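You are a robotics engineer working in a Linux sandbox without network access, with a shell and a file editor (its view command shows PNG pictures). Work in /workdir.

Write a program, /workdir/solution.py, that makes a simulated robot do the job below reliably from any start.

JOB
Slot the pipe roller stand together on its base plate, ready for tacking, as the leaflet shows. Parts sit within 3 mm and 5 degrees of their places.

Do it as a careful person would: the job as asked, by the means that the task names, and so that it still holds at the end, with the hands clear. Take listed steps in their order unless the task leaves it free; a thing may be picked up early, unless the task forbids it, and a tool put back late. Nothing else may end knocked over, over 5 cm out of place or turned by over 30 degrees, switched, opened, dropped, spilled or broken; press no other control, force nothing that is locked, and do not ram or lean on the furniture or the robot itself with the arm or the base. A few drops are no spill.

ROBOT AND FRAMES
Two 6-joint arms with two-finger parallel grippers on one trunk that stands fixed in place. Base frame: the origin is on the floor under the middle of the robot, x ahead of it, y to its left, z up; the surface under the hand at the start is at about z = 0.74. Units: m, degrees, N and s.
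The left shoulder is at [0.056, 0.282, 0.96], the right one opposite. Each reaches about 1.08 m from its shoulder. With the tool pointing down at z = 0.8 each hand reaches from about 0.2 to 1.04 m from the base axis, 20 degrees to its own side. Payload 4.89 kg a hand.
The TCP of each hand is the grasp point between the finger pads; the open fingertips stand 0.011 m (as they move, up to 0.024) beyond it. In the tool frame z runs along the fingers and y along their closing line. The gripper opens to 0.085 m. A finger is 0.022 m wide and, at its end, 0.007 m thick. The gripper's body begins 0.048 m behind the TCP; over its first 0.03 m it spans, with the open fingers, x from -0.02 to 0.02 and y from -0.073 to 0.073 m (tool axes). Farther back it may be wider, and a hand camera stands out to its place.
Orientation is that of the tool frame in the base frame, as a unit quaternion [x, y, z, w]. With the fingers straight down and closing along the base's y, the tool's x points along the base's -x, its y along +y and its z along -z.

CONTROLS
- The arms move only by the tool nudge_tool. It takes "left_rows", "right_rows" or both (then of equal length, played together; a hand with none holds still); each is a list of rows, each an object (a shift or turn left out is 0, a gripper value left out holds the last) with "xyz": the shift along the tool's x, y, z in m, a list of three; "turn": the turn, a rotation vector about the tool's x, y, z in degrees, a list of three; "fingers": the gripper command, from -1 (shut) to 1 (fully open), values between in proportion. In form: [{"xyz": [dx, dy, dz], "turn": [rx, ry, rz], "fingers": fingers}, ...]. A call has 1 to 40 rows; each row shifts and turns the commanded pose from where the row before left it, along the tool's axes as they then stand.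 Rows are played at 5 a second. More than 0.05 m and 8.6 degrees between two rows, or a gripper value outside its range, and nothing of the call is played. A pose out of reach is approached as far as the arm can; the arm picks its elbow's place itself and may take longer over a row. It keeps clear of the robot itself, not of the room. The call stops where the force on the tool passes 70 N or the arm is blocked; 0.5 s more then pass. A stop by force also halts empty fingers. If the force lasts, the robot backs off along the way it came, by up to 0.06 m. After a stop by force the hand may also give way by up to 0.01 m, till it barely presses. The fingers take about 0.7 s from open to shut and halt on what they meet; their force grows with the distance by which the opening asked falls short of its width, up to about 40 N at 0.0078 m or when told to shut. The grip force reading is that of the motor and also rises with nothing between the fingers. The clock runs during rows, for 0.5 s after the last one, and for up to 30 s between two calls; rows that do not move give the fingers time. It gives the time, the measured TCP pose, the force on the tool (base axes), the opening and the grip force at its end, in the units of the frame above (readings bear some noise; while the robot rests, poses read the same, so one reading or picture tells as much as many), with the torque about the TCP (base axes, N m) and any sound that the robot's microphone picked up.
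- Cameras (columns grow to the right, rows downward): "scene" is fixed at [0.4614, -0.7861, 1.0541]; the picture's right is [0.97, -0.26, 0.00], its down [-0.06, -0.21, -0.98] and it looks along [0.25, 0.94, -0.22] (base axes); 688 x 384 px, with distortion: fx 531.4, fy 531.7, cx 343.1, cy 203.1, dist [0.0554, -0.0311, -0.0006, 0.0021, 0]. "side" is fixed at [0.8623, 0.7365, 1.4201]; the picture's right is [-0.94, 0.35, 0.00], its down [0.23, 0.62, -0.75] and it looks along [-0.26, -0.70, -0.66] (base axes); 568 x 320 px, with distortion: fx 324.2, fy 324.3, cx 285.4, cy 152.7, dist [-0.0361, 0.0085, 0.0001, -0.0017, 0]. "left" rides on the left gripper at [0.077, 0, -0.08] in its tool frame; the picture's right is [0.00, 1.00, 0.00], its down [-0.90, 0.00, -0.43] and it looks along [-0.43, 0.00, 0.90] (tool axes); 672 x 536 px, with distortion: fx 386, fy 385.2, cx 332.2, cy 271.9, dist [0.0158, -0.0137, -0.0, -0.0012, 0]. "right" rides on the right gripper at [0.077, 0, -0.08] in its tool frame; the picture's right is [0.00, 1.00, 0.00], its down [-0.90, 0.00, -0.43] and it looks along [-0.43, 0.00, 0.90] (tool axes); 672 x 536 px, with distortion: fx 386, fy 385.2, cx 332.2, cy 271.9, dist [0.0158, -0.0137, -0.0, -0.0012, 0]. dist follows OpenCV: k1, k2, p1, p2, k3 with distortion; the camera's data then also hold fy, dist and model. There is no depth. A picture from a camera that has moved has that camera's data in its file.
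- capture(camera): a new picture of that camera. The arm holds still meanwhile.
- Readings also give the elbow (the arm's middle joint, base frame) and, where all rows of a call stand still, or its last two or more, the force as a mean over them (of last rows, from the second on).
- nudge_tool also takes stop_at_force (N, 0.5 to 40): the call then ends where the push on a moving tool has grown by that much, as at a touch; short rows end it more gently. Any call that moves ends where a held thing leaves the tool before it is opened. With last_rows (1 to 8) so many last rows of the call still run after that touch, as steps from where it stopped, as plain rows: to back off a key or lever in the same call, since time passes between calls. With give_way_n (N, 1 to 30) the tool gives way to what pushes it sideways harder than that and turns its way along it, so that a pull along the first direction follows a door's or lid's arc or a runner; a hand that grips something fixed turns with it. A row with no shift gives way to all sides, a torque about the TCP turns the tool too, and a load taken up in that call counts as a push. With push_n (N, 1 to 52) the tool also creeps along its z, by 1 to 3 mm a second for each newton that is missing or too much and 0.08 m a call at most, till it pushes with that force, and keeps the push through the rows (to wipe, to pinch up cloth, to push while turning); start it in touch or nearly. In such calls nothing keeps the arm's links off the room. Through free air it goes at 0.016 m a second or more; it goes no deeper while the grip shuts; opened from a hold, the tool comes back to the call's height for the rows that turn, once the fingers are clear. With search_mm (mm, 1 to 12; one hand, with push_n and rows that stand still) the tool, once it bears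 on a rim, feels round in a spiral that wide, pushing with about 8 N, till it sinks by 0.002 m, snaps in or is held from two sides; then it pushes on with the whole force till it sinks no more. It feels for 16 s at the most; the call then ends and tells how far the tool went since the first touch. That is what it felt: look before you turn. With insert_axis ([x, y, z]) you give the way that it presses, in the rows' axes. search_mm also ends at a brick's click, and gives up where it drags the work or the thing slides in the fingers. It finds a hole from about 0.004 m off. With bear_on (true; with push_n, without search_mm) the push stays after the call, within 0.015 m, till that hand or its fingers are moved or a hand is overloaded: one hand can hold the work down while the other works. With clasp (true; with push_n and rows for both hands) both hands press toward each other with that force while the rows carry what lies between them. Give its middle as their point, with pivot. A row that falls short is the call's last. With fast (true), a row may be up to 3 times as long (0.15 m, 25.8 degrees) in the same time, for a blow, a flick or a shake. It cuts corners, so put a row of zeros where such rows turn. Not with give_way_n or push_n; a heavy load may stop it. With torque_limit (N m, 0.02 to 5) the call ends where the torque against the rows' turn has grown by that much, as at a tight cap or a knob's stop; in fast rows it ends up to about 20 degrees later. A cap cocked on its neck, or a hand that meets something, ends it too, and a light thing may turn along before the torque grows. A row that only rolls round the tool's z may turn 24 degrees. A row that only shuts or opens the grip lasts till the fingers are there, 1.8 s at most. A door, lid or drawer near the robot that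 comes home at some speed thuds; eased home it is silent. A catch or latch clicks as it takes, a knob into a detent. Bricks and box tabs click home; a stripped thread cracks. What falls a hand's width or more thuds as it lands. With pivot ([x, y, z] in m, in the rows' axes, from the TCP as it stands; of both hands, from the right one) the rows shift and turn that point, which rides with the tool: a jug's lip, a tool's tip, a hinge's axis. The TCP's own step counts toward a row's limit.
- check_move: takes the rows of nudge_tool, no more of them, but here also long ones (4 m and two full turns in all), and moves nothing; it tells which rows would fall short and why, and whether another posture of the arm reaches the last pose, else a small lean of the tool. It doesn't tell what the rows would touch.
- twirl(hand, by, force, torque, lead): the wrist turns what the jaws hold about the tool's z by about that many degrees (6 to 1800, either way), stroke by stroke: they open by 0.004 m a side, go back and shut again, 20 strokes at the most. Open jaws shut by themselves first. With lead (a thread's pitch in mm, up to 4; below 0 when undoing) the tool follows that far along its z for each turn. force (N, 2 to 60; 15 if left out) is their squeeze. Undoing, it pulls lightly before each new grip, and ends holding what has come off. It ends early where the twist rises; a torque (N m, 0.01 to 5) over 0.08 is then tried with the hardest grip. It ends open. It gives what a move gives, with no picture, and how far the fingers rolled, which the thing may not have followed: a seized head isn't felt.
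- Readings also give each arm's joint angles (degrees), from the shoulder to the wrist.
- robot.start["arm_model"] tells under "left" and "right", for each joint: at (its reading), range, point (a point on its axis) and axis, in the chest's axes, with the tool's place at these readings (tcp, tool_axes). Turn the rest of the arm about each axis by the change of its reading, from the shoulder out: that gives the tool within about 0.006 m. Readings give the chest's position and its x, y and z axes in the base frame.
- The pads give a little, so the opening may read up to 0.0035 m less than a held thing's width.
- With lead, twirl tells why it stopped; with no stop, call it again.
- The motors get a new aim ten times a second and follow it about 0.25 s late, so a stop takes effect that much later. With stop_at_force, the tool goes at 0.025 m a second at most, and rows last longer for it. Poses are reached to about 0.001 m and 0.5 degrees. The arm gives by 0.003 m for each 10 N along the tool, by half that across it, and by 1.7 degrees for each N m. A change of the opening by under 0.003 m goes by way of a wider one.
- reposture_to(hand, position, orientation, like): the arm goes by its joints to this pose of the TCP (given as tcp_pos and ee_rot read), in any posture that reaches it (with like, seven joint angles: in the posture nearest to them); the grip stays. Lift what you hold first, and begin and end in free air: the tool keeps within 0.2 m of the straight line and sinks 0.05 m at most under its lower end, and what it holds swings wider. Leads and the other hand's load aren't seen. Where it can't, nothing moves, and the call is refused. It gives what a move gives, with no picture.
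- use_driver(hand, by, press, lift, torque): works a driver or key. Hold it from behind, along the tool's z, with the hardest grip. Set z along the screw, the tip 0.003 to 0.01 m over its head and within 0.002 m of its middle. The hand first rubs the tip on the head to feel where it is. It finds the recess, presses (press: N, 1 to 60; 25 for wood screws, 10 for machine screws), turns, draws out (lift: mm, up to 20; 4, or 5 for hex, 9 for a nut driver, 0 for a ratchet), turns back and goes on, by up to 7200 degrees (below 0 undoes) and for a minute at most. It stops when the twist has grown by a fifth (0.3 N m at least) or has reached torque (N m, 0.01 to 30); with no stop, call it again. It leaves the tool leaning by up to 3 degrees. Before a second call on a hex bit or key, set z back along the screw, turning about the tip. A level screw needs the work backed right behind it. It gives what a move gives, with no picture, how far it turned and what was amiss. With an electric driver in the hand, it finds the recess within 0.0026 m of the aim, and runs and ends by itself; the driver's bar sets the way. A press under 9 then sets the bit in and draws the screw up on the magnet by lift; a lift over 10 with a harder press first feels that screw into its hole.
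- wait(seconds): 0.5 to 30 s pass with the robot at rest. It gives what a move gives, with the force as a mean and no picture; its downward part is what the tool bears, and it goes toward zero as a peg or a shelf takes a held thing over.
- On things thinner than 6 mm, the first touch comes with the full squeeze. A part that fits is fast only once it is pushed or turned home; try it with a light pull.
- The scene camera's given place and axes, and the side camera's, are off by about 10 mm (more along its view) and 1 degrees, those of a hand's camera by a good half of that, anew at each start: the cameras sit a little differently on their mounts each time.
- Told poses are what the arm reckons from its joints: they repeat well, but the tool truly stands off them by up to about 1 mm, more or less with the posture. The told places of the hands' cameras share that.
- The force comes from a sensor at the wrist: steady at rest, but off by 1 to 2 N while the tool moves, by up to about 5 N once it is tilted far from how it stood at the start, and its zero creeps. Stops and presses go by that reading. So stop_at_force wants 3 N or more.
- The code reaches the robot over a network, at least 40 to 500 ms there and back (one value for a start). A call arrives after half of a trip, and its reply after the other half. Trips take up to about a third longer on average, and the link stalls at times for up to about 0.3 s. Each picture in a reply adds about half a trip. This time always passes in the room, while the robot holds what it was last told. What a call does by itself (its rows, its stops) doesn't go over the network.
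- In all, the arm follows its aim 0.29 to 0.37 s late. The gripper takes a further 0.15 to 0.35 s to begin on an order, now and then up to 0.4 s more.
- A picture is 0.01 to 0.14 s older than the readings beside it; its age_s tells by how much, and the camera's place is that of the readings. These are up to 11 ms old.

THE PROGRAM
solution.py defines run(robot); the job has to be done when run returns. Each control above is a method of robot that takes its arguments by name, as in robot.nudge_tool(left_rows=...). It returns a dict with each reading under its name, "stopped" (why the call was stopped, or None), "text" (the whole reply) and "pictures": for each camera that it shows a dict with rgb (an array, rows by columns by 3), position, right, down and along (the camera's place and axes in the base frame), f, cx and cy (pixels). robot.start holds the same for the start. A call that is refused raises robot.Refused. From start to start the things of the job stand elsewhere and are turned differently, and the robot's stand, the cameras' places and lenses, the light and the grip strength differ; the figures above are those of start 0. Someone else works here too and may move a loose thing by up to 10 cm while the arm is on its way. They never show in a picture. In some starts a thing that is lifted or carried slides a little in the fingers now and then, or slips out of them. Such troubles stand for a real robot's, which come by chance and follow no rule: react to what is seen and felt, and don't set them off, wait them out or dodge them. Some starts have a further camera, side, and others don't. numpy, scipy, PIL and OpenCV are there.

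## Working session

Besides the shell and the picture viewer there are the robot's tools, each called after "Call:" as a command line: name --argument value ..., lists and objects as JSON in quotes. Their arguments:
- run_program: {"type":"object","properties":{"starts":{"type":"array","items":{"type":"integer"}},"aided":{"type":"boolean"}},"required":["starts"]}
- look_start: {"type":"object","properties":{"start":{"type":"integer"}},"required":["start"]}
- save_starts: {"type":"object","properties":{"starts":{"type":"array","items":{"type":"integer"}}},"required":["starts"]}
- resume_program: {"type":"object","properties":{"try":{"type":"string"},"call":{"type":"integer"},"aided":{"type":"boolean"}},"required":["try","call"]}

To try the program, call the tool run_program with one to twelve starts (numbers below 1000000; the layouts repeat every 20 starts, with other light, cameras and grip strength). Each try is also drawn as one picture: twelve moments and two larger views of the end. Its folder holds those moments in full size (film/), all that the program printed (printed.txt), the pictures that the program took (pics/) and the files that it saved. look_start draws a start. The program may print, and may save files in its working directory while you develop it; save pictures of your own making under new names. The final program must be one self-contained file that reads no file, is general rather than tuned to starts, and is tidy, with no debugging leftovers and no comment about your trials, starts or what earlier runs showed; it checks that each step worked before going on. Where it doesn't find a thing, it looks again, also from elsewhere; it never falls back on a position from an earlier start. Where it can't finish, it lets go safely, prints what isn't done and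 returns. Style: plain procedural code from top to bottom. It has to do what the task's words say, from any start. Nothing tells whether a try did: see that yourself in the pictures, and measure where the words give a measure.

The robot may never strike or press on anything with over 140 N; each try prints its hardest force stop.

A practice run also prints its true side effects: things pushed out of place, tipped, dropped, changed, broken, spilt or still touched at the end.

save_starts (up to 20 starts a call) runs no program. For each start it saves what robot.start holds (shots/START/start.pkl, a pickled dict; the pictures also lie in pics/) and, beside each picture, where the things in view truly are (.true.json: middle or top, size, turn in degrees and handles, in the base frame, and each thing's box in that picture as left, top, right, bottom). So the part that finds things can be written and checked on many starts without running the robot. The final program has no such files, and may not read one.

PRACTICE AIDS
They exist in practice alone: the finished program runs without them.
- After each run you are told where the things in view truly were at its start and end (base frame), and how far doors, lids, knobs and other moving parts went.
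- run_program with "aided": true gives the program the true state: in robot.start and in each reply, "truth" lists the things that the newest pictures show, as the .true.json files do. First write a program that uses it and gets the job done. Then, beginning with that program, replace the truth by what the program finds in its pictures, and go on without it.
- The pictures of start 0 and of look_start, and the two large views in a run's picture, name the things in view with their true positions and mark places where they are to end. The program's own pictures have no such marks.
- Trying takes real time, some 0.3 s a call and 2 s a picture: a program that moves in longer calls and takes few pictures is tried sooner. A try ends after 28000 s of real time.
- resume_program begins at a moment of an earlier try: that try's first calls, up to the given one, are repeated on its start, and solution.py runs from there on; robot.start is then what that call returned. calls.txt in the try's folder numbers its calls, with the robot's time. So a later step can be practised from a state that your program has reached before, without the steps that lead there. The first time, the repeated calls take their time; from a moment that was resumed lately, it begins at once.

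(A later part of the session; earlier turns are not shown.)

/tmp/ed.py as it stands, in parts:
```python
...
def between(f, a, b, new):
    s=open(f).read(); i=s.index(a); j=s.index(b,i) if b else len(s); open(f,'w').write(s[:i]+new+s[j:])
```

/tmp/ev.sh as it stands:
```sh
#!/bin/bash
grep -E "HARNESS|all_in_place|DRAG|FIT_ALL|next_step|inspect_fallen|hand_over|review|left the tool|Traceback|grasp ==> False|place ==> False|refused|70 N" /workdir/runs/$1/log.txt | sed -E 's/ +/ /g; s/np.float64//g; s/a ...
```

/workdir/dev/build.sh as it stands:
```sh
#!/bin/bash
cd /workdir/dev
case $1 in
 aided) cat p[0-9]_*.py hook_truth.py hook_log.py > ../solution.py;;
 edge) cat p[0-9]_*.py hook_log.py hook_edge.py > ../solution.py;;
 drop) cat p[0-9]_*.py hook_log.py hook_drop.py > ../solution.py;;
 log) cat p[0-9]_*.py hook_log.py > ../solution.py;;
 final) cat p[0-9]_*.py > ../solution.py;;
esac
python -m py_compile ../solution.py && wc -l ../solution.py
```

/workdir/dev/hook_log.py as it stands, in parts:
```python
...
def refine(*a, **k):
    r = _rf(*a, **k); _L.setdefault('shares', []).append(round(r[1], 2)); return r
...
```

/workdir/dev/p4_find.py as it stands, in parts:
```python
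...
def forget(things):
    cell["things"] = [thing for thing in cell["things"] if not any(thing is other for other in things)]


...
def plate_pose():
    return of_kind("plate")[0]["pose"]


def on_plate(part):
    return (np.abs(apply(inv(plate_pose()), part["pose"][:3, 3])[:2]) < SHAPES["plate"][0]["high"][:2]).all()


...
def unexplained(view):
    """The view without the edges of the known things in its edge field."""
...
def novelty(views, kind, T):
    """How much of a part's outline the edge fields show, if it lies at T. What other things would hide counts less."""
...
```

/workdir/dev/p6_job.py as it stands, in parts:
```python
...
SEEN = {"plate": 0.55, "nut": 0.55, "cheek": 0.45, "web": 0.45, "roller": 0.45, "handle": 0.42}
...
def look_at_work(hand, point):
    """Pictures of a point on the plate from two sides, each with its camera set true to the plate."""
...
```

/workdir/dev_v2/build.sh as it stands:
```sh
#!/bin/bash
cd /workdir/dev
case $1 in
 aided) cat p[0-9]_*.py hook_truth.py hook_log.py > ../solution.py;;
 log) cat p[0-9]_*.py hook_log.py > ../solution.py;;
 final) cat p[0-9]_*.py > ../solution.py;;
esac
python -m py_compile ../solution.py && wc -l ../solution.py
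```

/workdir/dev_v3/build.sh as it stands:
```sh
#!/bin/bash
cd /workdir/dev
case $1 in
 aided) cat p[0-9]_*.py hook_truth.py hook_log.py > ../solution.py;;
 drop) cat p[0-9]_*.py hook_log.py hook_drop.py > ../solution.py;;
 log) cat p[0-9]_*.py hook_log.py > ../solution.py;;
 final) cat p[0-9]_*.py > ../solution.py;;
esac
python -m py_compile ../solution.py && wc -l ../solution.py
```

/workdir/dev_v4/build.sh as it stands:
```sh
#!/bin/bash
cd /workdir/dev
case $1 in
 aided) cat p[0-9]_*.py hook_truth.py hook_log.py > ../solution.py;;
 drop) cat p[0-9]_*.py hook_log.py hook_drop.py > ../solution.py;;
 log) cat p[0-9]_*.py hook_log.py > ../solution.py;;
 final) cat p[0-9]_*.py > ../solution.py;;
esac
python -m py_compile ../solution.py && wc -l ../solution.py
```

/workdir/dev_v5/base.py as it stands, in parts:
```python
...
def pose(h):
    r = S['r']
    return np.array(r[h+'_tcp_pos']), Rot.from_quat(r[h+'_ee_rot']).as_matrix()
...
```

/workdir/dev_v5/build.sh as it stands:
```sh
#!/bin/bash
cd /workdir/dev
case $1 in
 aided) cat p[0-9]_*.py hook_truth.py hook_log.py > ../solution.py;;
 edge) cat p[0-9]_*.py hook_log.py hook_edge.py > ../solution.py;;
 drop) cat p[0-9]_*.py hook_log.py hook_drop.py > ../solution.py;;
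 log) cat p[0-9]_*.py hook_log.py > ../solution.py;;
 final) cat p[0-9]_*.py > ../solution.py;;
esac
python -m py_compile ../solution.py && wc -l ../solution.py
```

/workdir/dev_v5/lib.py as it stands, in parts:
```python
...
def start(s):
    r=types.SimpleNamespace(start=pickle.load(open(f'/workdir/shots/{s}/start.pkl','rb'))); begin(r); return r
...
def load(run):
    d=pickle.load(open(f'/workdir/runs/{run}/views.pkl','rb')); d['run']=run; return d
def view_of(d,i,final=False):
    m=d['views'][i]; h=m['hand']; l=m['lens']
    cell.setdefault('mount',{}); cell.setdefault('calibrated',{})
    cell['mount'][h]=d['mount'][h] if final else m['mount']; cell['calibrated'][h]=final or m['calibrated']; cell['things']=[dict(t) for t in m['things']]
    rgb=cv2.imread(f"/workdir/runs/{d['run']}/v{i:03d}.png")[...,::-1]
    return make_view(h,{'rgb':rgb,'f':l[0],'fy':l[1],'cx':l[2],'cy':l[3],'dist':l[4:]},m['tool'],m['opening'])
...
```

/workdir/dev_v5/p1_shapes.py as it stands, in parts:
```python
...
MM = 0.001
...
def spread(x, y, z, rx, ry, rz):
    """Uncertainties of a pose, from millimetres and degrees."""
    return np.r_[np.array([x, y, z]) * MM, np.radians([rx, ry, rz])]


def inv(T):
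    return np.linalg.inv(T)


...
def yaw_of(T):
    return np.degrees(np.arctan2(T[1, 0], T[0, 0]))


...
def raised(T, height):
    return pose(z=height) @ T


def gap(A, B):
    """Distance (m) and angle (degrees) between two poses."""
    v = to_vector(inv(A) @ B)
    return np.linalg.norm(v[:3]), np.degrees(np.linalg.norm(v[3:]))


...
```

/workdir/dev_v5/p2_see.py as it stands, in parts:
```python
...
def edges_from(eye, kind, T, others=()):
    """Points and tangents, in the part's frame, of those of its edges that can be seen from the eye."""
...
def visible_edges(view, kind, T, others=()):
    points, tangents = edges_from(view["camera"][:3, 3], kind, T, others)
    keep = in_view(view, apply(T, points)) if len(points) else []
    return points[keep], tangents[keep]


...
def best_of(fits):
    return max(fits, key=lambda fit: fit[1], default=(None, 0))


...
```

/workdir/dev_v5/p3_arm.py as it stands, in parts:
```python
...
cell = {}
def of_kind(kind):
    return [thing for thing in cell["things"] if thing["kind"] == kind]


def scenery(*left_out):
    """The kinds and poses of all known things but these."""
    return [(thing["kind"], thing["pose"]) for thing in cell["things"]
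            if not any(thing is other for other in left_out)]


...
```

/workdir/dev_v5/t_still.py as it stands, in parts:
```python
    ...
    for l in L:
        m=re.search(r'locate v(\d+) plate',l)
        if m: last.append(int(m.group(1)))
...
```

```bash
cd /workdir/dev; ./build.sh log; awk 'length>120 {print FILENAME": "FNR}' p[0-9]_*.py; for r in 412 413 414 416 446; do echo == $r; /tmp/ev.sh 018_start$r | grep -v "review ==> True seated\|^ *[0-9]* seat .* lean [01] " ; done
```

```text
1674 ../solution.py
== 412
 311 #120 left {} p [695 -7 833] F [-0, -0, -0] w 0 stopped in row 10 (left hand): the held thing left the tool
 475 detour nut at [695 -11 746] lean 39 right cost 1 tool lean 14/27
 802 #313 left {} p [576. 450 864] F [-0, -0, -0] w 0 stopped in row 11 (left hand): the held thing left the tool
1244 all_in_place ==> True [0, 0, 0, 0, 0, 0, 0, 0, 0, 0, 0, 0, 0]
== 413
 382 grasp ==> False
1160 all_in_place ==> True [0, 0, 0, 0, 0, 0, 0, 0, 0, 0, 0, 0, 0]
== 414
 441 detour nut at [658 12 747] lean 47 left cost 1 tool lean 20/27
 614 #215 left {} p [751 299 864] F [0, 0, 0] w 0 stopped in row 10 (left hand): the held thing left the tool
1285 all_in_place ==> True [0, 0, 0, 0, 0, 0, 0, 0, 0, 0, 0, 0, 0]
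== 416
 409 grasp ==> False
1087 all_in_place ==> True [0, 0, 0, 0, 0, 0, 0, 0, 0, 0, 0, 0, 0]
== 446
 392 #146 left {} p [663 300 911. ] F [1, 0, -0] w 0 stopped in row 1 (left hand): the held thing left the tool
 394 place ==> False
 471 #178 left {} p [671 135 910] F [0, -0, -0] w 0 stopped in row 9 (left hand): the held thing left the tool
 474 place ==> False
1212 all_in_place ==> True [0, 0, 0, 0, 0, 0, 0, 0, 0, 0, 0, 0, 0]
```

Call:
run_program --starts '[441,426,401,406]'

```text
start 441: the program ran to its end; ended at 1061 s after 440 calls; force stops 0; side effects: none; picture: runs/019_start441/film.png
truly, at the start (base frame, m): slotted base plate middle [0.804, 0.062, 0.744], turned 20.0 degrees; cross web middle [0.726, 0.35, 0.775], turned -90.0 degrees; cross web middle [0.768, 0.35, 0.775], turned -90.0 degrees; cross web middle [0.81, 0.35, 0.775], turned -90.0 degrees; notched side cheek middle [0.852, 0.35, 0.787], turned -90.0 degrees; notched side cheek middle [0.894, 0.35, 0.787], turned -90.0 degrees; orange roller middle [0.87, -0.199, 0.777], turned -90.0 degrees; loop handle middle [0.755, -0.175, 0.779], turned -90.0 degrees; orange roller middle [0.87, -0.309, 0.777], turned -90.0 degrees; loop handle middle [0.755, -0.23, 0.779], turned -90.0 degrees; coppered weld nut middle [0.932, -0.091, 0.747], turned -68.0 degrees; coppered weld nut middle [0.653, -0.373, 0.747], turned -37.0 degrees; coppered weld nut middle [0.825, -0.449, 0.747], turned 171.0 degrees; coppered weld nut middle [0.911, -0.378, 0.747], turned -150.0 degrees
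truly, at the end (base frame, m): slotted base plate middle [0.804, 0.062, 0.744], turned 19.0 degrees; cross web middle [0.88, 0.088, 0.766], turned 109.0 degrees; cross web middle [0.729, 0.035, 0.766], turned 110.0 degrees; cross web middle [0.804, 0.062, 0.766], turned 109.0 degrees; notched side cheek middle [0.795, 0.088, 0.778], turned -161.0 degrees; notched side cheek middle [0.814, 0.035, 0.778], turned -161.0 degrees; orange roller middle [0.76, 0.046, 0.803], turned -161.0 degrees; loop handle middle [0.919, 0.102, 0.775], turned -161.0 degrees; orange roller middle [0.85, 0.078, 0.803], turned -160.0 degrees; loop handle middle [0.689, 0.021, 0.775], turned -161.0 degrees; coppered weld nut middle [0.939, 0.046, 0.751], turned -41.0 degrees; coppered weld nut middle [0.67, 0.077, 0.751], turned -41.0 degrees; coppered weld nut middle [0.709, -0.035, 0.751], turned 140.0 degrees; coppered weld nut middle [0.9, 0.157, 0.751], turned -100.0 degrees
t=1061 real=973 views=112

start 426: the program ran to its end; ended at 1464 s after 551 calls; force stops 1, the hardest at 70 N; side effects: none; picture: runs/019_start426/film.png
truly, at the start (base frame, m): slotted base plate middle [0.611, 0.175, 0.744], turned -87.0 degrees; cross web middle [0.526, 0.45, 0.775], turned -90.0 degrees; cross web middle [0.568, 0.45, 0.775], turned -90.0 degrees; cross web middle [0.61, 0.45, 0.775], turned -90.0 degrees; notched side cheek middle [0.652, 0.45, 0.787], turned -90.0 degrees; notched side cheek middle [0.694, 0.45, 0.787], turned -90.0 degrees; orange roller middle [0.67, -0.099, 0.777], turned -90.0 degrees; loop handle middle [0.555, -0.075, 0.779], turned -90.0 degrees; orange roller middle [0.67, -0.209, 0.777], turned -90.0 degrees; loop handle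 middle [0.555, -0.13, 0.779], turned -90.0 degrees; coppered weld nut middle [0.419, 0.131, 0.747], turned -106.0 degrees; coppered weld nut middle [0.549, -0.359, 0.747], turned -138.0 degrees; coppered weld nut middle [0.46, -0.234, 0.747], turned 10.0 degrees; coppered weld nut middle [0.715, -0.005, 0.747], turned -6.0 degrees; roller stand leaflet middle [0.916, 0.139, 0.873], turned -103.0 degrees
truly, at the end (base frame, m): slotted base plate middle [0.611, 0.175, 0.744], turned -87.0 degrees; cross web middle [0.611, 0.175, 0.766], turned -176.0 degrees; cross web middle [0.616, 0.096, 0.766], turned -177.0 degrees; cross web middle [0.606, 0.255, 0.766], turned -177.0 degrees; notched side cheek middle [0.639, 0.177, 0.778], turned 93.0 degrees; notched side cheek middle [0.583, 0.174, 0.778], turned 93.0 degrees; orange roller middle [0.608, 0.224, 0.803], turned -86.0 degrees; loop handle middle [0.604, 0.297, 0.775], turned -87.0 degrees; orange roller middle [0.614, 0.128, 0.803], turned -86.0 degrees; loop handle middle [0.618, 0.053, 0.775], turned -86.0 degrees; coppered weld nut middle [0.678, 0.057, 0.751], turned -76.0 degrees; coppered weld nut middle [0.545, 0.294, 0.751], turned -146.0 degrees; coppered weld nut middle [0.56, 0.05, 0.751], turned 33.0 degrees; coppered weld nut middle [0.662, 0.301, 0.751], turned -87.0 degrees
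t=1464 real=1647 views=149

start 401: the program ran to its end; ended at 1225 s after 454 calls; force stops 0; side effects: none; picture: runs/019_start401/film.png
truly, at the start (base frame, m): slotted base plate middle [0.804, 0.062, 0.744], turned 20.0 degrees; cross web middle [0.726, 0.35, 0.775], turned -90.0 degrees; cross web middle [0.768, 0.35, 0.775], turned -90.0 degrees; cross web middle [0.81, 0.35, 0.775], turned -90.0 degrees; notched side cheek middle [0.852, 0.35, 0.787], turned -90.0 degrees; notched side cheek middle [0.894, 0.35, 0.787], turned -90.0 degrees; orange roller middle [0.87, -0.199, 0.777], turned -90.0 degrees; loop handle middle [0.755, -0.175, 0.779], turned -90.0 degrees; orange roller middle [0.87, -0.309, 0.777], turned -90.0 degrees; loop handle middle [0.755, -0.23, 0.779], turned -90.0 degrees; coppered weld nut middle [0.932, -0.091, 0.747], turned -68.0 degrees; coppered weld nut middle [0.653, -0.373, 0.747], turned -37.0 degrees; coppered weld nut middle [0.825, -0.448, 0.747], turned 171.0 degrees; coppered weld nut middle [0.911, -0.378, 0.747], turned -150.0 degrees
truly, at the end (base frame, m): slotted base plate middle [0.804, 0.062, 0.744], turned 19.0 degrees; cross web middle [0.88, 0.089, 0.766], turned 110.0 degrees; cross web middle [0.804, 0.062, 0.766], turned 110.0 degrees; cross web middle [0.729, 0.035, 0.766], turned 110.0 degrees; notched side cheek middle [0.814, 0.036, 0.778], turned 20.0 degrees; notched side cheek middle [0.795, 0.089, 0.778], turned 19.0 degrees; orange roller middle [0.759, 0.046, 0.803], turned -160.0 degrees; loop handle middle [0.919, 0.102, 0.775], turned -160.0 degrees; orange roller middle [0.85, 0.079, 0.803], turned -160.0 degrees; loop handle middle [0.69, 0.021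, 0.775], turned -160.0 degrees; coppered weld nut middle [0.939, 0.047, 0.751], turned -40.0 degrees; coppered weld nut middle [0.669, 0.077, 0.751], turned -40.0 degrees; coppered weld nut middle [0.709, -0.034, 0.751], turned 140.0 degrees; coppered weld nut middle [0.899, 0.159, 0.751], turned -40.0 degrees
t=1224 real=1078 views=113

start 406: the program ran to its end; ended at 1156 s after 436 calls; force stops 0; side effects: none; picture: runs/019_start406/film.png
truly, at the start (base frame, m): slotted base plate middle [0.611, 0.175, 0.744], turned -87.0 degrees; cross web middle [0.526, 0.45, 0.775], turned -90.0 degrees; cross web middle [0.568, 0.45, 0.775], turned -90.0 degrees; cross web middle [0.61, 0.45, 0.775], turned -90.0 degrees; notched side cheek middle [0.652, 0.45, 0.787], turned -90.0 degrees; notched side cheek middle [0.694, 0.45, 0.787], turned -90.0 degrees; orange roller middle [0.67, -0.099, 0.777], turned -90.0 degrees; loop handle middle [0.555, -0.075, 0.779], turned -90.0 degrees; orange roller middle [0.67, -0.209, 0.777], turned -90.0 degrees; loop handle middle [0.555, -0.13, 0.779], turned -90.0 degrees; coppered weld nut middle [0.419, 0.131, 0.747], turned -106.0 degrees; coppered weld nut middle [0.549, -0.359, 0.747], turned -138.0 degrees; coppered weld nut middle [0.46, -0.234, 0.747], turned 10.0 degrees; coppered weld nut middle [0.715, -0.005, 0.747], turned -6.0 degrees; roller stand leaflet middle [0.916, 0.139, 0.873], turned -103.0 degrees; folding rule middle [0.99, -0.31, 0.757], turned -82.0 degrees
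truly, at the end (base frame, m): slotted base plate middle [0.61, 0.175, 0.744], turned -87.0 degrees; cross web middle [0.605, 0.255, 0.766], turned 3.0 degrees; cross web middle [0.61, 0.175, 0.766], turned -176.0 degrees; cross web middle [0.615, 0.095, 0.766], turned -177.0 degrees; notched side cheek middle [0.638, 0.177, 0.778], turned -86.0 degrees; notched side cheek middle [0.582, 0.173, 0.778], turned -86.0 degrees; orange roller middle [0.606, 0.224, 0.803], turned -86.0 degrees; loop handle middle [0.618, 0.053, 0.775], turned -86.0 degrees; orange roller middle [0.613, 0.128, 0.803], turned -86.0 degrees; loop handle middle [0.602, 0.297, 0.775], turned -86.0 degrees; coppered weld nut middle [0.558, 0.049, 0.751], turned -86.0 degrees; coppered weld nut middle [0.676, 0.057, 0.751], turned -146.0 degrees; coppered weld nut middle [0.543, 0.294, 0.751], turned 33.0 degrees; coppered weld nut middle [0.662, 0.3, 0.751], turned -26.0 degrees
t=1156 real=985 views=110
```

```bash
cd /workdir; for r in 426 441 401 406; do echo == $r; /tmp/ev.sh 019_start$r | grep -v "review ==> True seated\|^ *[0-9]* seat .* lean [01] " ; done; grep -n "review.* nut\|all_in_place" runs/019_start426/log.txt | cut -c1-200; grep -n -B22 -A12 "70 N" runs/019_start426/log.txt | cut -c1-230
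```

```text
== 426
 878 #355 left {} p [ 555 -130. 865] F [0, 0, -0] w 0 stopped in row 8 (left hand): the held thing left the tool
 938 #380 left {} p [ 554 -130 873] F [-0, 0, 0] w 0 stopped in row 9 (left hand): the held thing left the tool
 989 review ==> False NOT SEATED handle
1032 insp handle v107 spot [ 554 -130] ==> True (([ 555, -75, 757, 1, -0, -179]), (0.6662689558976896)) best 0 
1089 #423 left {} p [586 139 911] F [-0, 0, -0] w 0 stopped in row 12 (left hand): the held thing left the tool
1092 place ==> False
1136 review ==> False NOT SEATED handle
1175 insp handle v122 spot [675 53 ] ==> True (([658, 64, 755, 88, 41, 38]), (95.6254665978412)) best 0 
1233 drag handle at [658 64 755] lean 96 left cost 15 tool lean 0/0
1252 #483 left {'push_n': 18} p [703 27 773] F [-0, -0, 1] w 0 stopped in row 4 (left hand): the force on the tool passed its limi
1252 ['stops so far: 1, the hardest at 70 N', 'stopped in row 4 (left hand): the force on the tool passed its limit at 70 N (the r
1272 insp handle v131 spot [748 2] ==> True (([666, 65, 756, 97, 41, 32]), (103.60873876567221)) best 0 
1272 drag handle at [666 65 756] lean 104 left cost 18 tool lean 0/0
1294 ['stops so far: 1, the hardest at 70 N']
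1325 insp handle v135 spot [751 -9] ==> True (([694, 45, 748, 85, 38, 38]), (91.3266307334605)) best 0 
1325 handover handle at [694 45 748] lean 91 right cost 9 tool lean 1/45
1401 hand_over ==> seat
1457 all_in_place ==> True [0, 0, 0, 0, 0, 0, 0, 0, 0, 0, 0, 0, 0]
== 441
 364 detour nut at [ 910 -378 744. ] lean 0 right cost 1 tool lean 9/9
 393 grasp ==> False
1052 all_in_place ==> True [0, 0, 0, 0, 0, 0, 0, 0, 0, 0, 0, 0, 0]
== 401
 261 grasp ==> False
 499 detour nut at [ 911 -377 744. ] lean 0 right cost 1 tool lean 9/9
1215 all_in_place ==> True [0, 0, 0, 0, 0, 0, 0, 0, 0, 0, 0, 0, 0]
== 406
 262 grasp ==> False
1148 all_in_place ==> True [0, 0, 0, 0, 0, 0, 0, 0, 0, 0, 0, 0, 0]
100: 274.2 review ==> True seated nut [-0.55  0.08  0.13  0.06  0.52  0.16] [0.9, 0.9, 0.45, 0.72] []
120: 334.7 review ==> True seated nut [ 0.3  -0.54  0.05 -0.25  0.45 -0.21] [0.91, 0.91, 0.47, 0.74] []
140: 384.7 review ==> True seated nut [-0.56 -0.13  0.19  0.01  0.12 -0.16] [0.91, 0.91, 0.48, 0.74] []
160: 440.3 review ==> True seated nut [ 0.27 -0.    0.15  0.03  0.32 -0.17] [0.9, 0.89, 0.46, 0.74] []
493:1457.2 all_in_place ==> True [0.91, 0.76, 0.85, 0.83, 0.86, 0.85, 0.93, 0.92, 0.9, 0.71, 0.7, 0.77, 0.8]
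420-1201.8 pick ==> True [0.2s]
421-1209.2 locate v126 handle d=[ 4.84  0.19  0.79  0.52  1.78 -0.01] share 0.42 [0.1s]
422-1209.2 locate v126 handle d=[-0.57  0.9   0.    0.84 -0.01  0.01] share 0.59 [0.0s]
423-1209.2 locate v126 plate d=[-0.01  0.14  0.54  0.03 -0.03  0.09] share 0.81 [0.1s]
424-1212.0 locate v127 handle d=[ 0.78  1.04 -0.    1.04 -1.73 -0.03] share 0.61 [0.2s]
425-1212.0 locate v127 handle d=[ 0.39  1.02  0.    1.05 -0.01 -0.09] share 0.59 [0.0s]
426-1212.0 locate v127 plate d=[-0.05  0.07 -0.09 -0.01 -0.    0.02] share 0.82 [0.1s]
427-1213.9   #469 left {'stop_at_force': 8} p [604.1 296.8 809. ] F [-1.6, -0.8, 5.1] w 0.0095 
428-1217.2   #470 left {} p [604.  296.8 809. ] F [-0.4, -0.5, 0.4] w 0.0224 
429-1221.9 place ==> True [0.8s]
430-1227.6 locate v128 plate d=[-0.05 -0.06 -0.31 -0.02 -0.06 -0.04] share 0.80 [0.1s]
431-1233.1 locate v129 plate d=[ 0.13 -0.32 -0.19 -0.06 -0.02  0.01] share 0.87 [0.1s]
432-1233.1 review ==> True seated handle [ 0.52 -0.42  0.32 -0.02 -0.38  0.11] [0.87, 0.73, 0.57, 0.45] []
433-1233.1 advance ==> True [1.9s]
434-1233.1 next_transfer seat handle at [550.   0. 990.] lean 45 -> [122.   0.] lean 0 right cost 0.2 tool lean 45/0 grip [  0.   0.  61.   0. 180.   0.] w10 [0.4s]
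435-1233.1 next_transfer seat handle at [550.   0. 990.] lean 45 -> [122.   0.] lean 0 left cost 0.2 tool lean 45/0 grip [  0.   0.  61.   0. 180.   0.] w10 [0.4s]
436-1233.1 next_transfer seat handle at [550.   0. 990.] lean 45 -> [122.   0.] lean 0 right cost 0.2 tool lean 45/0 grip [  0.   0.  61.   0. 180.   0.] w10 [0.4s]
437-1233.1 next_transfer seat handle at [550.   0. 990.] lean 45 -> [122.   0.] lean 0 left cost 0.2 tool lean 45/0 grip [  0.   0.  61.   0. 180.   0.] w10 [0.4s]
438-1233.1 next_step drag handle at [658.91  64.61 755.33] lean 96 -> [143.66  86.54] lean 96 left cost 15.5 tool lean 0/0 grip [   0.   29.   52.   44.   92. -101.] w0 [5.0s]
439-1233.1   #477 left {} p [560.2 252.6 917.2] F [0.6, 0.4, 0.6] w 0.0 
440-1246.2 locate v130 handle d=[ 0.03  0.05 -0.34 -0.96 -0.22  1.13] share 0.65 [0.1s]
441-1248.9   #482 left {'stop_at_force': 4} p [700.   29.3 779.4] F [-0.1, 1.1, 1.4] w 0.0 stopped in row 14 (left hand): TOUCH
442:1252.4   #483 left {'push_n': 18} p [703.5  27.5 773.6] F [-0.4, -0.1, 1.0] w 0.0 stopped in row 4 (left hand): the force on the tool passed its limit at 70 N (the readings are from after the 
443:1252.4       ['stops so far: 1, the hardest at 70 N', 'stopped in row 4 (left hand): the force on the tool passed its limit at 70 N (the readings are from after the stop); the commanded pose is now the measured one']
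444-1272.6 inspect_fallen handle v131 spot [748.41   2.25] ==> True (array([666.18,  65.24, 756.93,  97.16,  41.55,  32.04]), np.float64(103.60873876567221)) best 0.57 truth [] [4.4s]
445-1272.6 advance ==> True [4.7s]
446-1272.6 next_transfer seat handle at [550.   0. 990.] lean 45 -> [122.   0.] lean 0 right cost 0.2 tool lean 45/0 grip [  0.   0.  61.   0. 180.   0.] w10 [0.4s]
447-1272.6 next_transfer seat handle at [550.   0. 990.] lean 45 -> [122.   0.] lean 0 left cost 0.2 tool lean 45/0 grip [  0.   0.  61.   0. 180.   0.] w10 [0.4s]
448-1272.6 next_transfer seat handle at [550.   0. 990.] lean 45 -> [122.   0.] lean 0 right cost 0.2 tool lean 45/0 grip [  0.   0.  61.   0. 180.   0.] w10 [0.4s]
449-1272.6 next_transfer seat handle at [550.   0. 990.] lean 45 -> [122.   0.] lean 0 left cost 0.2 tool lean 45/0 grip [  0.   0.  61.   0. 180.   0.] w10 [0.4s]
450-1272.6 next_step drag handle at [666.18  65.24 756.93] lean 104 -> [154.43  91.51] lean 104 left cost 18.3 tool lean 0/0 grip [  -0.   28.   48.   14.  103. -131.] w0 [4.8s]
451-1272.6   #492 left {} p [750.4  -5.  958.9] F [-0.8, 0.2, -0.1] w 0.0 
452-1288.7 locate v134 handle d=[ 0.71  0.32  0.19 -0.28  0.45  1.47] share 0.55 [0.1s]
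453-1291.3   #497 left {'stop_at_force': 4} p [705.3  28.1 773.7] F [-0.1, -1.3, 1.3] w 0.0 stopped in row 14 (left hand): TOUCH
454-1294.7   #498 left {'push_n': 18} p [751.4  -9.8 763.7] F [-5.9, 4.4, 13.2] w 0.0 
455:1294.7       ['stops so far: 1, the hardest at 70 N']
456-1325.1 inspect_fallen handle v135 spot [751.52  -9.98] ==> True (array([694.27,  45.49, 748.54,  85.56,  38.07,  38.13]), np.float64(91.3266307334605)) best 0.55 truth [] [85.9s]
457-1325.1 advance ==> True [86.2s]
458-1325.1 next_transfer seat handle at [550.   0. 990.] lean 45 -> [122.   0.] lean 0 right cost 0.2 tool lean 45/0 grip [  0.   0.  61.   0. 180.   0.] w10 [0.4s]
459-1325.1 next_transfer seat handle at [550.   0. 990.] lean 45 -> [122.   0.] lean 0 left cost 0.2 tool lean 45/0 grip [  0.   0.  61.   0. 180.   0.] w10 [0.4s]
460-1325.1 next_step handover handle at [694.27  45.49 748.54] lean 91 -> [171.37 -71.88] lean 45 right cost 9.1 tool lean 1/45 grip [ 24.  18.  18.  69.  69. -69.] w10 [1.4s]
461-1325.1   #508 right {} p [747.6 -28.8 963.1] F [-0.2, -0.3, 0.1] w 0.0196 
462-1364.7 locate v138 handle d=[-0.1  -0.13 -0.27  1.23  0.6   0.41] share 0.49 [0.1s]
463-1367.2   #513 right {'stop_at_force': 7} p [724.6  50.7 767.3] F [-0.8, -0.2, -0.2] w 0.0196 
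464-1370.2   #514 right {} p [724.5  50.6 767.3] F [-0.8, -0.9, 0.2] w 0.01 
465-1371.7 grasp ==> True [0.2s]
466-1374.7 pick ==> True [0.2s]
467-1383.5 locate v139 handle d=[-0.13 -1.31  0.54 -0.27  2.89 -0.32] share 0.74 [0.3s]
```

```bash
cd /workdir; sed -n '/ 878\.. *#355/,/1175\.. inspect/p' runs/019_start426/log.txt | grep -v "plate d=\|board d=\|fit_fallen\|find_flat" | cut -c1-200 | head -70; cd dev; cat > /tmp/ty.py <<'E'
import sys; sys.path.insert(0,'/workdir/dev')
from lib import *
import re
start(1)
for f in sorted(glob.glob('/workdir/runs/01[789]_*/log.txt')):
    run=f.split('/')[-2]; L=open(f).read().split('\n'); k=[i for i,l in enumerate(L) if 'all_in_place' in l]
    if not k: continue
    d=load(run); vs=[int(re.search(r'locate v(\d+) plate',x).group(1)) for x in L[k[-1]-4:k[-1]]]; views=[]
    for j in vs:
        v=view_of(d,j); ft=d['views'][j]['fits'][-1]; v['camera']=plate_pose()@inv(ft[2])@v['camera']; views.append(v)
    out=[]
    for part in of_kind('nut'):
        T,others=part['pose'],scenery(part)
        shown=[v for v in views if len(visible_edges(v,'nut',T,others)[0])>0.3*len(edges_from(v['camera'][:3,3],'nut',T)[0])]
        fits=[refine(shown,'nut',T@pose(yaw=y),spread(2,2,1,1,1,8),others,(3,2,1.5,1,1,1))[:2] for y in(0,-20,20)]
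        U,s=best_of(fits); e=(yaw_of(inv(plate_pose())@U)-90+30)%60-30
        out.append('%d:%5.1f/%.2f'%(len(shown),e,s))
    print(run,*out)
E
python /tmp/ty.py
```

```text
 878.3   #355 left {} p [ 555.4 -130.   865.9] F [0.4, 0.0, -0.1] w 0.0 stopped in row 8 (left hand): the held thing left the tool
 880.6 pick ==> False [0.2s]
 880.6 advance ==> False [0.2s]
 913.0 locate v94 handle d=[-0.05 -1.27 -0.01 -0.73  0.04  0.09] share 0.90 [0.0s]
 913.0 locate v94 handle d=[ 0.15 -1.44 -0.02 -1.06 -0.1   0.39] share 0.90 [0.0s]
 913.0 find_in_holder handle [[554.6, -131.6, 752.0, 0.2], [554.7, -76.2, 751.9, 0.5]] [1.0s]
 913.0 next_step seat handle at [ 554.61 -131.56  751.96] lean 1 -> [-122.    0.] lean 0 left cost -0.4 tool lean 1/0 grip [  0.   0.  61.   0. 180.   0.] w10 [3.9s]
 913.0   #372 left {} p [ 449.   499.9 1020.1] F [-0.4, -0.2, 0.0] w 0.0281 
 931.4 locate v95 handle d=[ 0.1   0.98 -0.01  0.38 -0.01 -0.43] share 0.63 [0.1s]
 933.9   #378 left {'stop_at_force': 7} p [ 555.1 -131.   813.8] F [0.2, 0.3, 0.1] w 0.0281 
 936.9   #379 left {} p [ 555.1 -130.9  813.7] F [-0.7, 0.6, 0.1] w 0.0095 
 938.5 grasp ==> True [0.2s]
 938.5   #380 left {} p [ 554.9 -130.8  873.6] F [-0.4, 0.3, 0.2] w 0.0 stopped in row 9 (left hand): the held thing left the tool
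 941.0 pick ==> False [0.3s]
 941.0 advance ==> False [0.3s]
 974.9 locate v102 handle d=[ 0.42  0.22 -0.04  0.05  0.09  1.1 ] share 0.72 [0.0s]
 974.9 locate v102 handle d=[-0.31  0.68 -0.01 -0.35 -0.02  1.07] share 0.29 [0.0s]
 974.9 locate v102 handle d=[ 2.17 -0.06  0.    1.99  0.04  1.32] share 0.53 [0.0s]
 974.9 locate v102 handle d=[-2.71  0.66 -0.01 -0.44 -0.03  1.03] share 0.48 [0.0s]
 974.9 locate v102 handle d=[-1.69  0.92 -0.   -0.59 -0.14 -2.01] share 0.35 [0.0s]
 974.9 locate v102 handle d=[-0.97  0.47  0.    1.01 -0.03 -0.31] share 0.26 [0.0s]
 974.9 locate v102 handle d=[ 2.55  0.69  0.    0.08  0.02 -0.05] share 0.21 [0.0s]
 974.9 locate v102 handle d=[ 1.27 -0.31 -0.01  0.1   0.02  0.09] share 0.23 [0.0s]
 974.9 find_in_holder handle [[554.6, -129.6, 751.9, 1.1]] [1.1s]
 989.7 review ==> False NOT SEATED handle [ 0.  0.  0.  0.  0. -0.] [0.89, 0.22, 0.23, 0.23] []
1000.9 review ==> False NOT SEATED handle [ 0.  0.  0.  0.  0. -0.] [0.69, 0.18, 0.19, 0.18] []
1032.7 inspect_fallen handle v107 spot [ 554.71 -130.46] ==> True (array([ 555.06,  -75.16,  757.27,    1.05,   -0.03, -179.85]), np.float64(0.6662689558976896)) best 0.53 truth [] [90.1s]
1032.7 next_step seat handle at [ 554.65 -129.58  751.95] lean 0 -> [-122.    0.] lean 0 left cost -0.4 tool lean 0/0 grip [  0.   0.  61.   0. 180.   0.] w10 [3.5s]
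1032.7   #413 left {} p [ 450.8  501.5 1020.2] F [-0.5, 0.2, 0.1] w 0.0281 
1076.8 locate v110 handle d=[-0.13 -0.73 -0.01 -0.41  0.01 -0.05] share 0.61 [0.1s]
1079.3   #419 left {'stop_at_force': 7} p [ 555.1 -129.2  814.1] F [-0.3, 0.2, -0.6] w 0.0281 
1082.3   #420 left {} p [ 555.1 -129.2  814. ] F [0.2, 0.0, -0.5] w 0.0095 
1084.0 grasp ==> True [0.3s]
1087.0 pick ==> True [0.3s]
1089.1   #423 left {} p [586.4 139.9 911.4] F [-0.1, 0.1, -0.1] w 0.0 stopped in row 12 (left hand): the held thing left the tool
1092.1 place ==> False [0.1s]
1092.1 advance ==> False [0.3s]
1122.3 locate v117 handle d=[-1.32 -0.2  -0.05  0.18 -0.28 -0.15] share 0.81 [0.0s]
1122.3 locate v117 handle d=[-0.36 -0.65  0.   -0.15  0.03 -0.17] share 0.29 [0.0s]
1122.3 locate v117 handle d=[ 0.43 -0.19 -0.   -0.53  0.01  0.15] share 0.38 [0.0s]
1122.3 locate v117 handle d=[-0.35  1.66  0.   -0.11  0.03 -0.04] share 0.27 [0.0s]
1122.3 locate v117 handle d=[ 0.75 -0.55 -0.   -0.14  0.04  0.27] share 0.28 [0.0s]
1122.3 locate v117 handle d=[ 0.9  -0.39 -0.02  0.06 -0.    0.51] share 0.29 [0.0s]
1122.3 locate v117 handle d=[-0.01 -0.43 -0.   -0.05  0.02  0.09] share 0.25 [0.0s]
1122.3 locate v117 handle d=[ 0.57 -0.36 -0.    0.02  0.03 -0.44] share 0.23 [0.0s]
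1122.3 find_in_holder handle [[555.1, -75.2, 751.9, -0.0]] [1.1s]
1136.8 review ==> False NOT SEATED handle [0. 0. 0. 0. 0. 0.] [0.88, 0.2, 0.23, 0.23] []
1147.8 review ==> False NOT SEATED handle [0. 0. 0. 0. 0. 0.] [0.73, 0.24, 0.23, 0.25] []
1175.1 inspect_fallen handle v122 spot [675.73  53.9 ] ==> True (array([658.91,  64.61, 755.33,  88.97,  41.46,  38.21]), np.float64(95.6254665978412)) best 0.59 truth [] [4.3s]
017_start400 3: -0.4/0.87 3:  0.3/0.83 2: -0.1/0.84 2: -0.2/0.91
017_start402 3: -0.1/0.89 2: -0.2/0.86 2: -0.0/0.83 3:  0.2/0.87
017_start403 3: -0.6/0.89 2:  0.6/0.90 1:  2.1/0.86 3:  2.2/0.83
017_start404 2:  0.0/0.82 3: -2.5/0.84 3:  0.7/0.84 2:  0.9/0.76
017_start405 3:  2.1/0.83 3: -1.0/0.83 2:  1.2/0.81 2: -1.3/0.79
017_start406 2:  0.4/0.87 2:  0.1/0.84 3:  0.6/0.70 3: -6.6/0.65
017_start407 2: -0.2/0.87 3: -3.0/0.81 3:  1.0/0.90 2: -3.1/0.83
017_start408 2:  0.8/0.83 3: -0.7/0.87 2: -2.8/0.82 3:  0.7/0.89
017_start409 2:  0.1/0.84 3: -0.2/0.87 2: -0.1/0.88 3: -0.0/0.87
017_start410 3: -0.6/0.88 2:  0.2/0.86 3: -0.7/0.85 2: -0.5/0.88
017_start411 3:  0.0/0.87 2: -0.7/0.89 3: -4.9/0.79 2:  0.5/0.85
018_start412 3: -0.6/0.86 3: -0.1/0.88 1:  2.2/0.94 2: -0.6/0.89
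018_start413 3:  0.6/0.84 2:  0.6/0.88 3: -0.7/0.89 2:  0.1/0.87
018_start414 3: -2.1/0.87 2:  1.4/0.85 3:  0.5/0.84 2: -0.6/0.83
018_start415 2: -0.5/0.83 2:  0.3/0.82 3:  5.5/0.84 2: -1.4/0.88
018_start416 2: -1.0/0.86 3: -0.6/0.83 3: -0.1/0.86 2: -0.0/0.84
018_start417 3:  0.6/0.86 3:  1.7/0.87 2:  0.4/0.87 2:  0.6/0.86
018_start418 3: -0.2/0.90 3: -0.0/0.86 2:-15.5/0.84 2:  0.2/0.89
018_start419 3: -0.5/0.85 2: -0.3/0.82 2:  0.5/0.78 3: -2.6/0.86
018_start421 3: -0.1/0.85 3: -2.3/0.88 2:  1.0/0.86 2: -0.2/0.90
018_start446 2: -0.9/0.88 3:  0.3/0.85 3:  0.2/0.89 2:-14.2/0.85
019_start401 2:  0.1/0.86 3:  0.1/0.80 3: -0.2/0.85 2: -0.1/0.88
019_start406 3: -1.4/0.85 2: -0.5/0.84 3: -0.4/0.87 2: 12.3/0.80
019_start426 2:  9.4/0.87 3: -0.5/0.85 2: -1.3/0.83 3:  0.0/0.87
019_start441 2:  0.2/0.84 3:  0.6/0.83 3: -2.5/0.89 2:  0.5/0.88
```

```bash
cd /workdir/dev; python - <<'E'
import sys,re; sys.path.insert(0,'/tmp')
from ed import *
between('p6_job.py','def review','def advance','''def fit_seated(views, kind, seat, others):
    """Fits a part that is in or on a seat. Returns its pose and the share of edges found."""
    doubt, fits = spread(3, 3, 3, 0 if kind == "roller" else 4, 4, 20 if kind == "nut" else 8), []
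    guesses = [(raised(seat, z * MM), 0) for z in (0, 3.5, 7)]
    if kind == "nut":  # turned or upside down, it shows nearly the same outline
        guesses += [(seat @ pose(yaw=yaw), -0.02) for yaw in (-20, 20)] + [(seat @ pose(z=11 * MM, roll=180), 0.05)]
    for guess, favour in guesses:
        T, share, _ = refine(views, kind, guess, doubt, others, (3, 2, 1.5, 1, 1, 1))
        fits.append((T, share + favour))
    return best_of(fits)


def review(hand, part):
    """Looks at a part that should be in a seat. Marks it as seated if so, or forgets it. Tells whether it is there."""
    kind, seat, views = part["kind"], part["pose"], look_at_work(hand, part["pose"][:3, 3])
    forget([part])
    T, share = fit_seated(views, kind, seat, scenery())
    if share < SEEN[kind] or novelty([unexplained(view) for view in views], kind, T) < 0.2:
        return False
    part["pose"] = T
    cell["things"].append(part)
    distance, angle = gap(T, seat)
    if distance < 2.5 * MM and angle < 4:
        part["seat"] = inv(plate_pose()) @ T
    return True


''')
E
cat > /tmp/ty.py <<'E'
import sys; sys.path.insert(0,'/workdir/dev')
from lib import *
import re
start(1)
def views_at(d,vs):
    views=[]
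    for j in vs:
        v=view_of(d,j); ft=d['views'][j]['fits'][-1]; v['camera']=plate_pose()@inv(ft[2])@v['camera']; views.append(v)
    return views
for f in sorted(glob.glob('/workdir/runs/01[789]_*/log.txt'))[int(sys.argv[1])::2]:
    run=f.split('/')[-2]; L=open(f).read().split('\n'); k=[i for i,l in enumerate(L) if 'all_in_place' in l]
    if not k: continue
    d=load(run); views=views_at(d,[int(re.search(r'locate v(\d+) plate',x).group(1)) for x in L[k[-1]-4:k[-1]]])
    out=[]
    for part in of_kind('nut'):
        T,others=part['pose'],scenery(part)
        shown=[v for v in views if len(visible_edges(v,'nut',T,others)[0])>0.3*len(edges_from(v['camera'][:3,3],'nut',T)[0])]
        U,s=fit_seated(shown,'nut',T,others); U2,_=fit_seated(shown,'nut',T@pose(yaw=27),others)
        out.append('%4.1f(%2.0f)'%(gap(U,T)[1],gap(U2,T@pose(yaw=27))[1]))
    out.append('| close')
    for i,l in enumerate(L):
        if 'review ==> True seated nut' in l:
            views=views_at(d,[int(re.search(r'locate v(\d+) plate',x).group(1)) for x in L[i-2:i]])
            part=[n for n in of_kind('nut') if 'seat' not in n and on_plate(n) and abs(n['pose'][2,3]-plate_pose()[2,3])<.0005][0]; T=part['pose']
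            out.append('/'.join('%.0f'%gap(fit_seated(views,'nut',T@pose(yaw=y),scenery(part))[0],T)[1] for y in (0,10,28)))
    print(run,*out)
E
(OMP_NUM_THREADS=1 python /tmp/ty.py 0 > /tmp/f0 & OMP_NUM_THREADS=1 python /tmp/ty.py 1 > /tmp/f1; wait); sort /tmp/f0 /tmp/f1
```

```text
017_start400  1.3(32)  0.5(33)  1.8(33)  0.8(28) | close 0/0/60 1/1/60 1/1/61 0/1/1
017_start402  0.5(33)  1.7(28)  0.5(33)  0.2(27) | close 1/1/1 0/0/60 1/1/1 0/0/0
017_start403  0.5(27)  1.1(26)  2.2(25)  1.0(26) | close 0/0/60 1/0/60 0/0/60 1/0/60
017_start404  1.1(26)  1.5(32)  0.9(33)  1.4(26) | close 0/1/1 0/0/0 2/2/1 1/0/1
017_start405  1.3(34)  1.8(28)  0.8(33)  1.8(31) | close 1/1/1 1/1/60 0/0/0 1/1/1
017_start406  0.8(27)  1.3(32)  1.8(30) 178.5(25) | close 1/1/1 1/2/2 0/0/60 1/1/59 180/180/60
017_start407  0.9(33)  2.4(30)  1.7(25)  0.4(27) | close 1/1/1 1/1/1 2/2/2 2/2/60
017_start408  1.0(34)  1.1(28)  1.2(32)  1.4(34) | close 1/1/1 1/1/61 0/0/60 0/1/60
017_start409  0.7(33)  0.3(33)  0.9(27)  1.7(21) | close 1/0/59 0/0/60 0/0/60 2/2/58
017_start410  0.6(27)  1.3(34)  1.1(26)  0.4(33) | close 1/1/1 1/1/1 1/1/1 1/1/60
017_start411  0.9(33)  1.0(32)  0.8(33)  0.4(24) | close 1/1/1 1/1/1 0/0/0 0/1/1
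018_start412  0.4(33)  0.6(33)  2.1(25)  0.6(27) | close 0/0/60 0/1/60 1/1/60 0/0/60
018_start413  0.3(27)  0.4(26)  1.0(27)  1.0(31) | close 1/1/60 0/0/4 0/0/60 0/0/60
018_start414  1.4(28)  1.1(26)  1.4(26)  0.8(28) | close 1/1/1 0/0/60 1/1/60 1/0/0
018_start415  1.4(29)  1.7(33)  1.4(26)  1.2(31) | close 1/1/61 1/1/60 1/1/60 1/1/1
018_start416  1.6(28)  1.2(32)  0.5(33)  0.5(33) | close 1/1/1 1/0/60 0/0/60 0/0/5
018_start417  0.5(33)  1.0(26)  0.5(33)  1.0(26) | close 0/0/0 1/1/2 0/1/0 0/0/0
018_start418  1.3(28)  1.1(33)  0.3(18)  0.5(33) | close 0/0/60 1/1/2 1/1/1 1/1/1
018_start419  1.1(32)  0.9(34)  0.4(27)  3.2(30) | close 2/2/2 1/1/1 1/1/1 1/1/1
018_start421  1.0(28)  1.0(26)  0.8(27)  0.7(33) | close 1/0/59 1/1/61 1/1/60 0/0/60
018_start446  1.0(28)  1.0(33)  0.8(33)  0.6(20) | close 1/1/1 1/1/60 1/1/60 1/1/60
019_start401  0.6(33)  0.8(26)  0.9(33)  1.5(28) | close 1/1/1 0/1/59 1/1/1 1/1/61
019_start406  1.2(28)  1.3(28)  0.6(33)  0.8(24) | close 1/1/1 1/1/1 0/0/59 1/1/60
019_start426 11.8(14)  1.1(27)  1.3(32)  1.4(33) | close 1/1/1 1/1/0 0/1/59 0/0/60
019_start441  0.5(27)  0.4(27)  0.6(33)  0.6(33) | close 0/0/60 0/1/60 0/0/0 0/1/60
```

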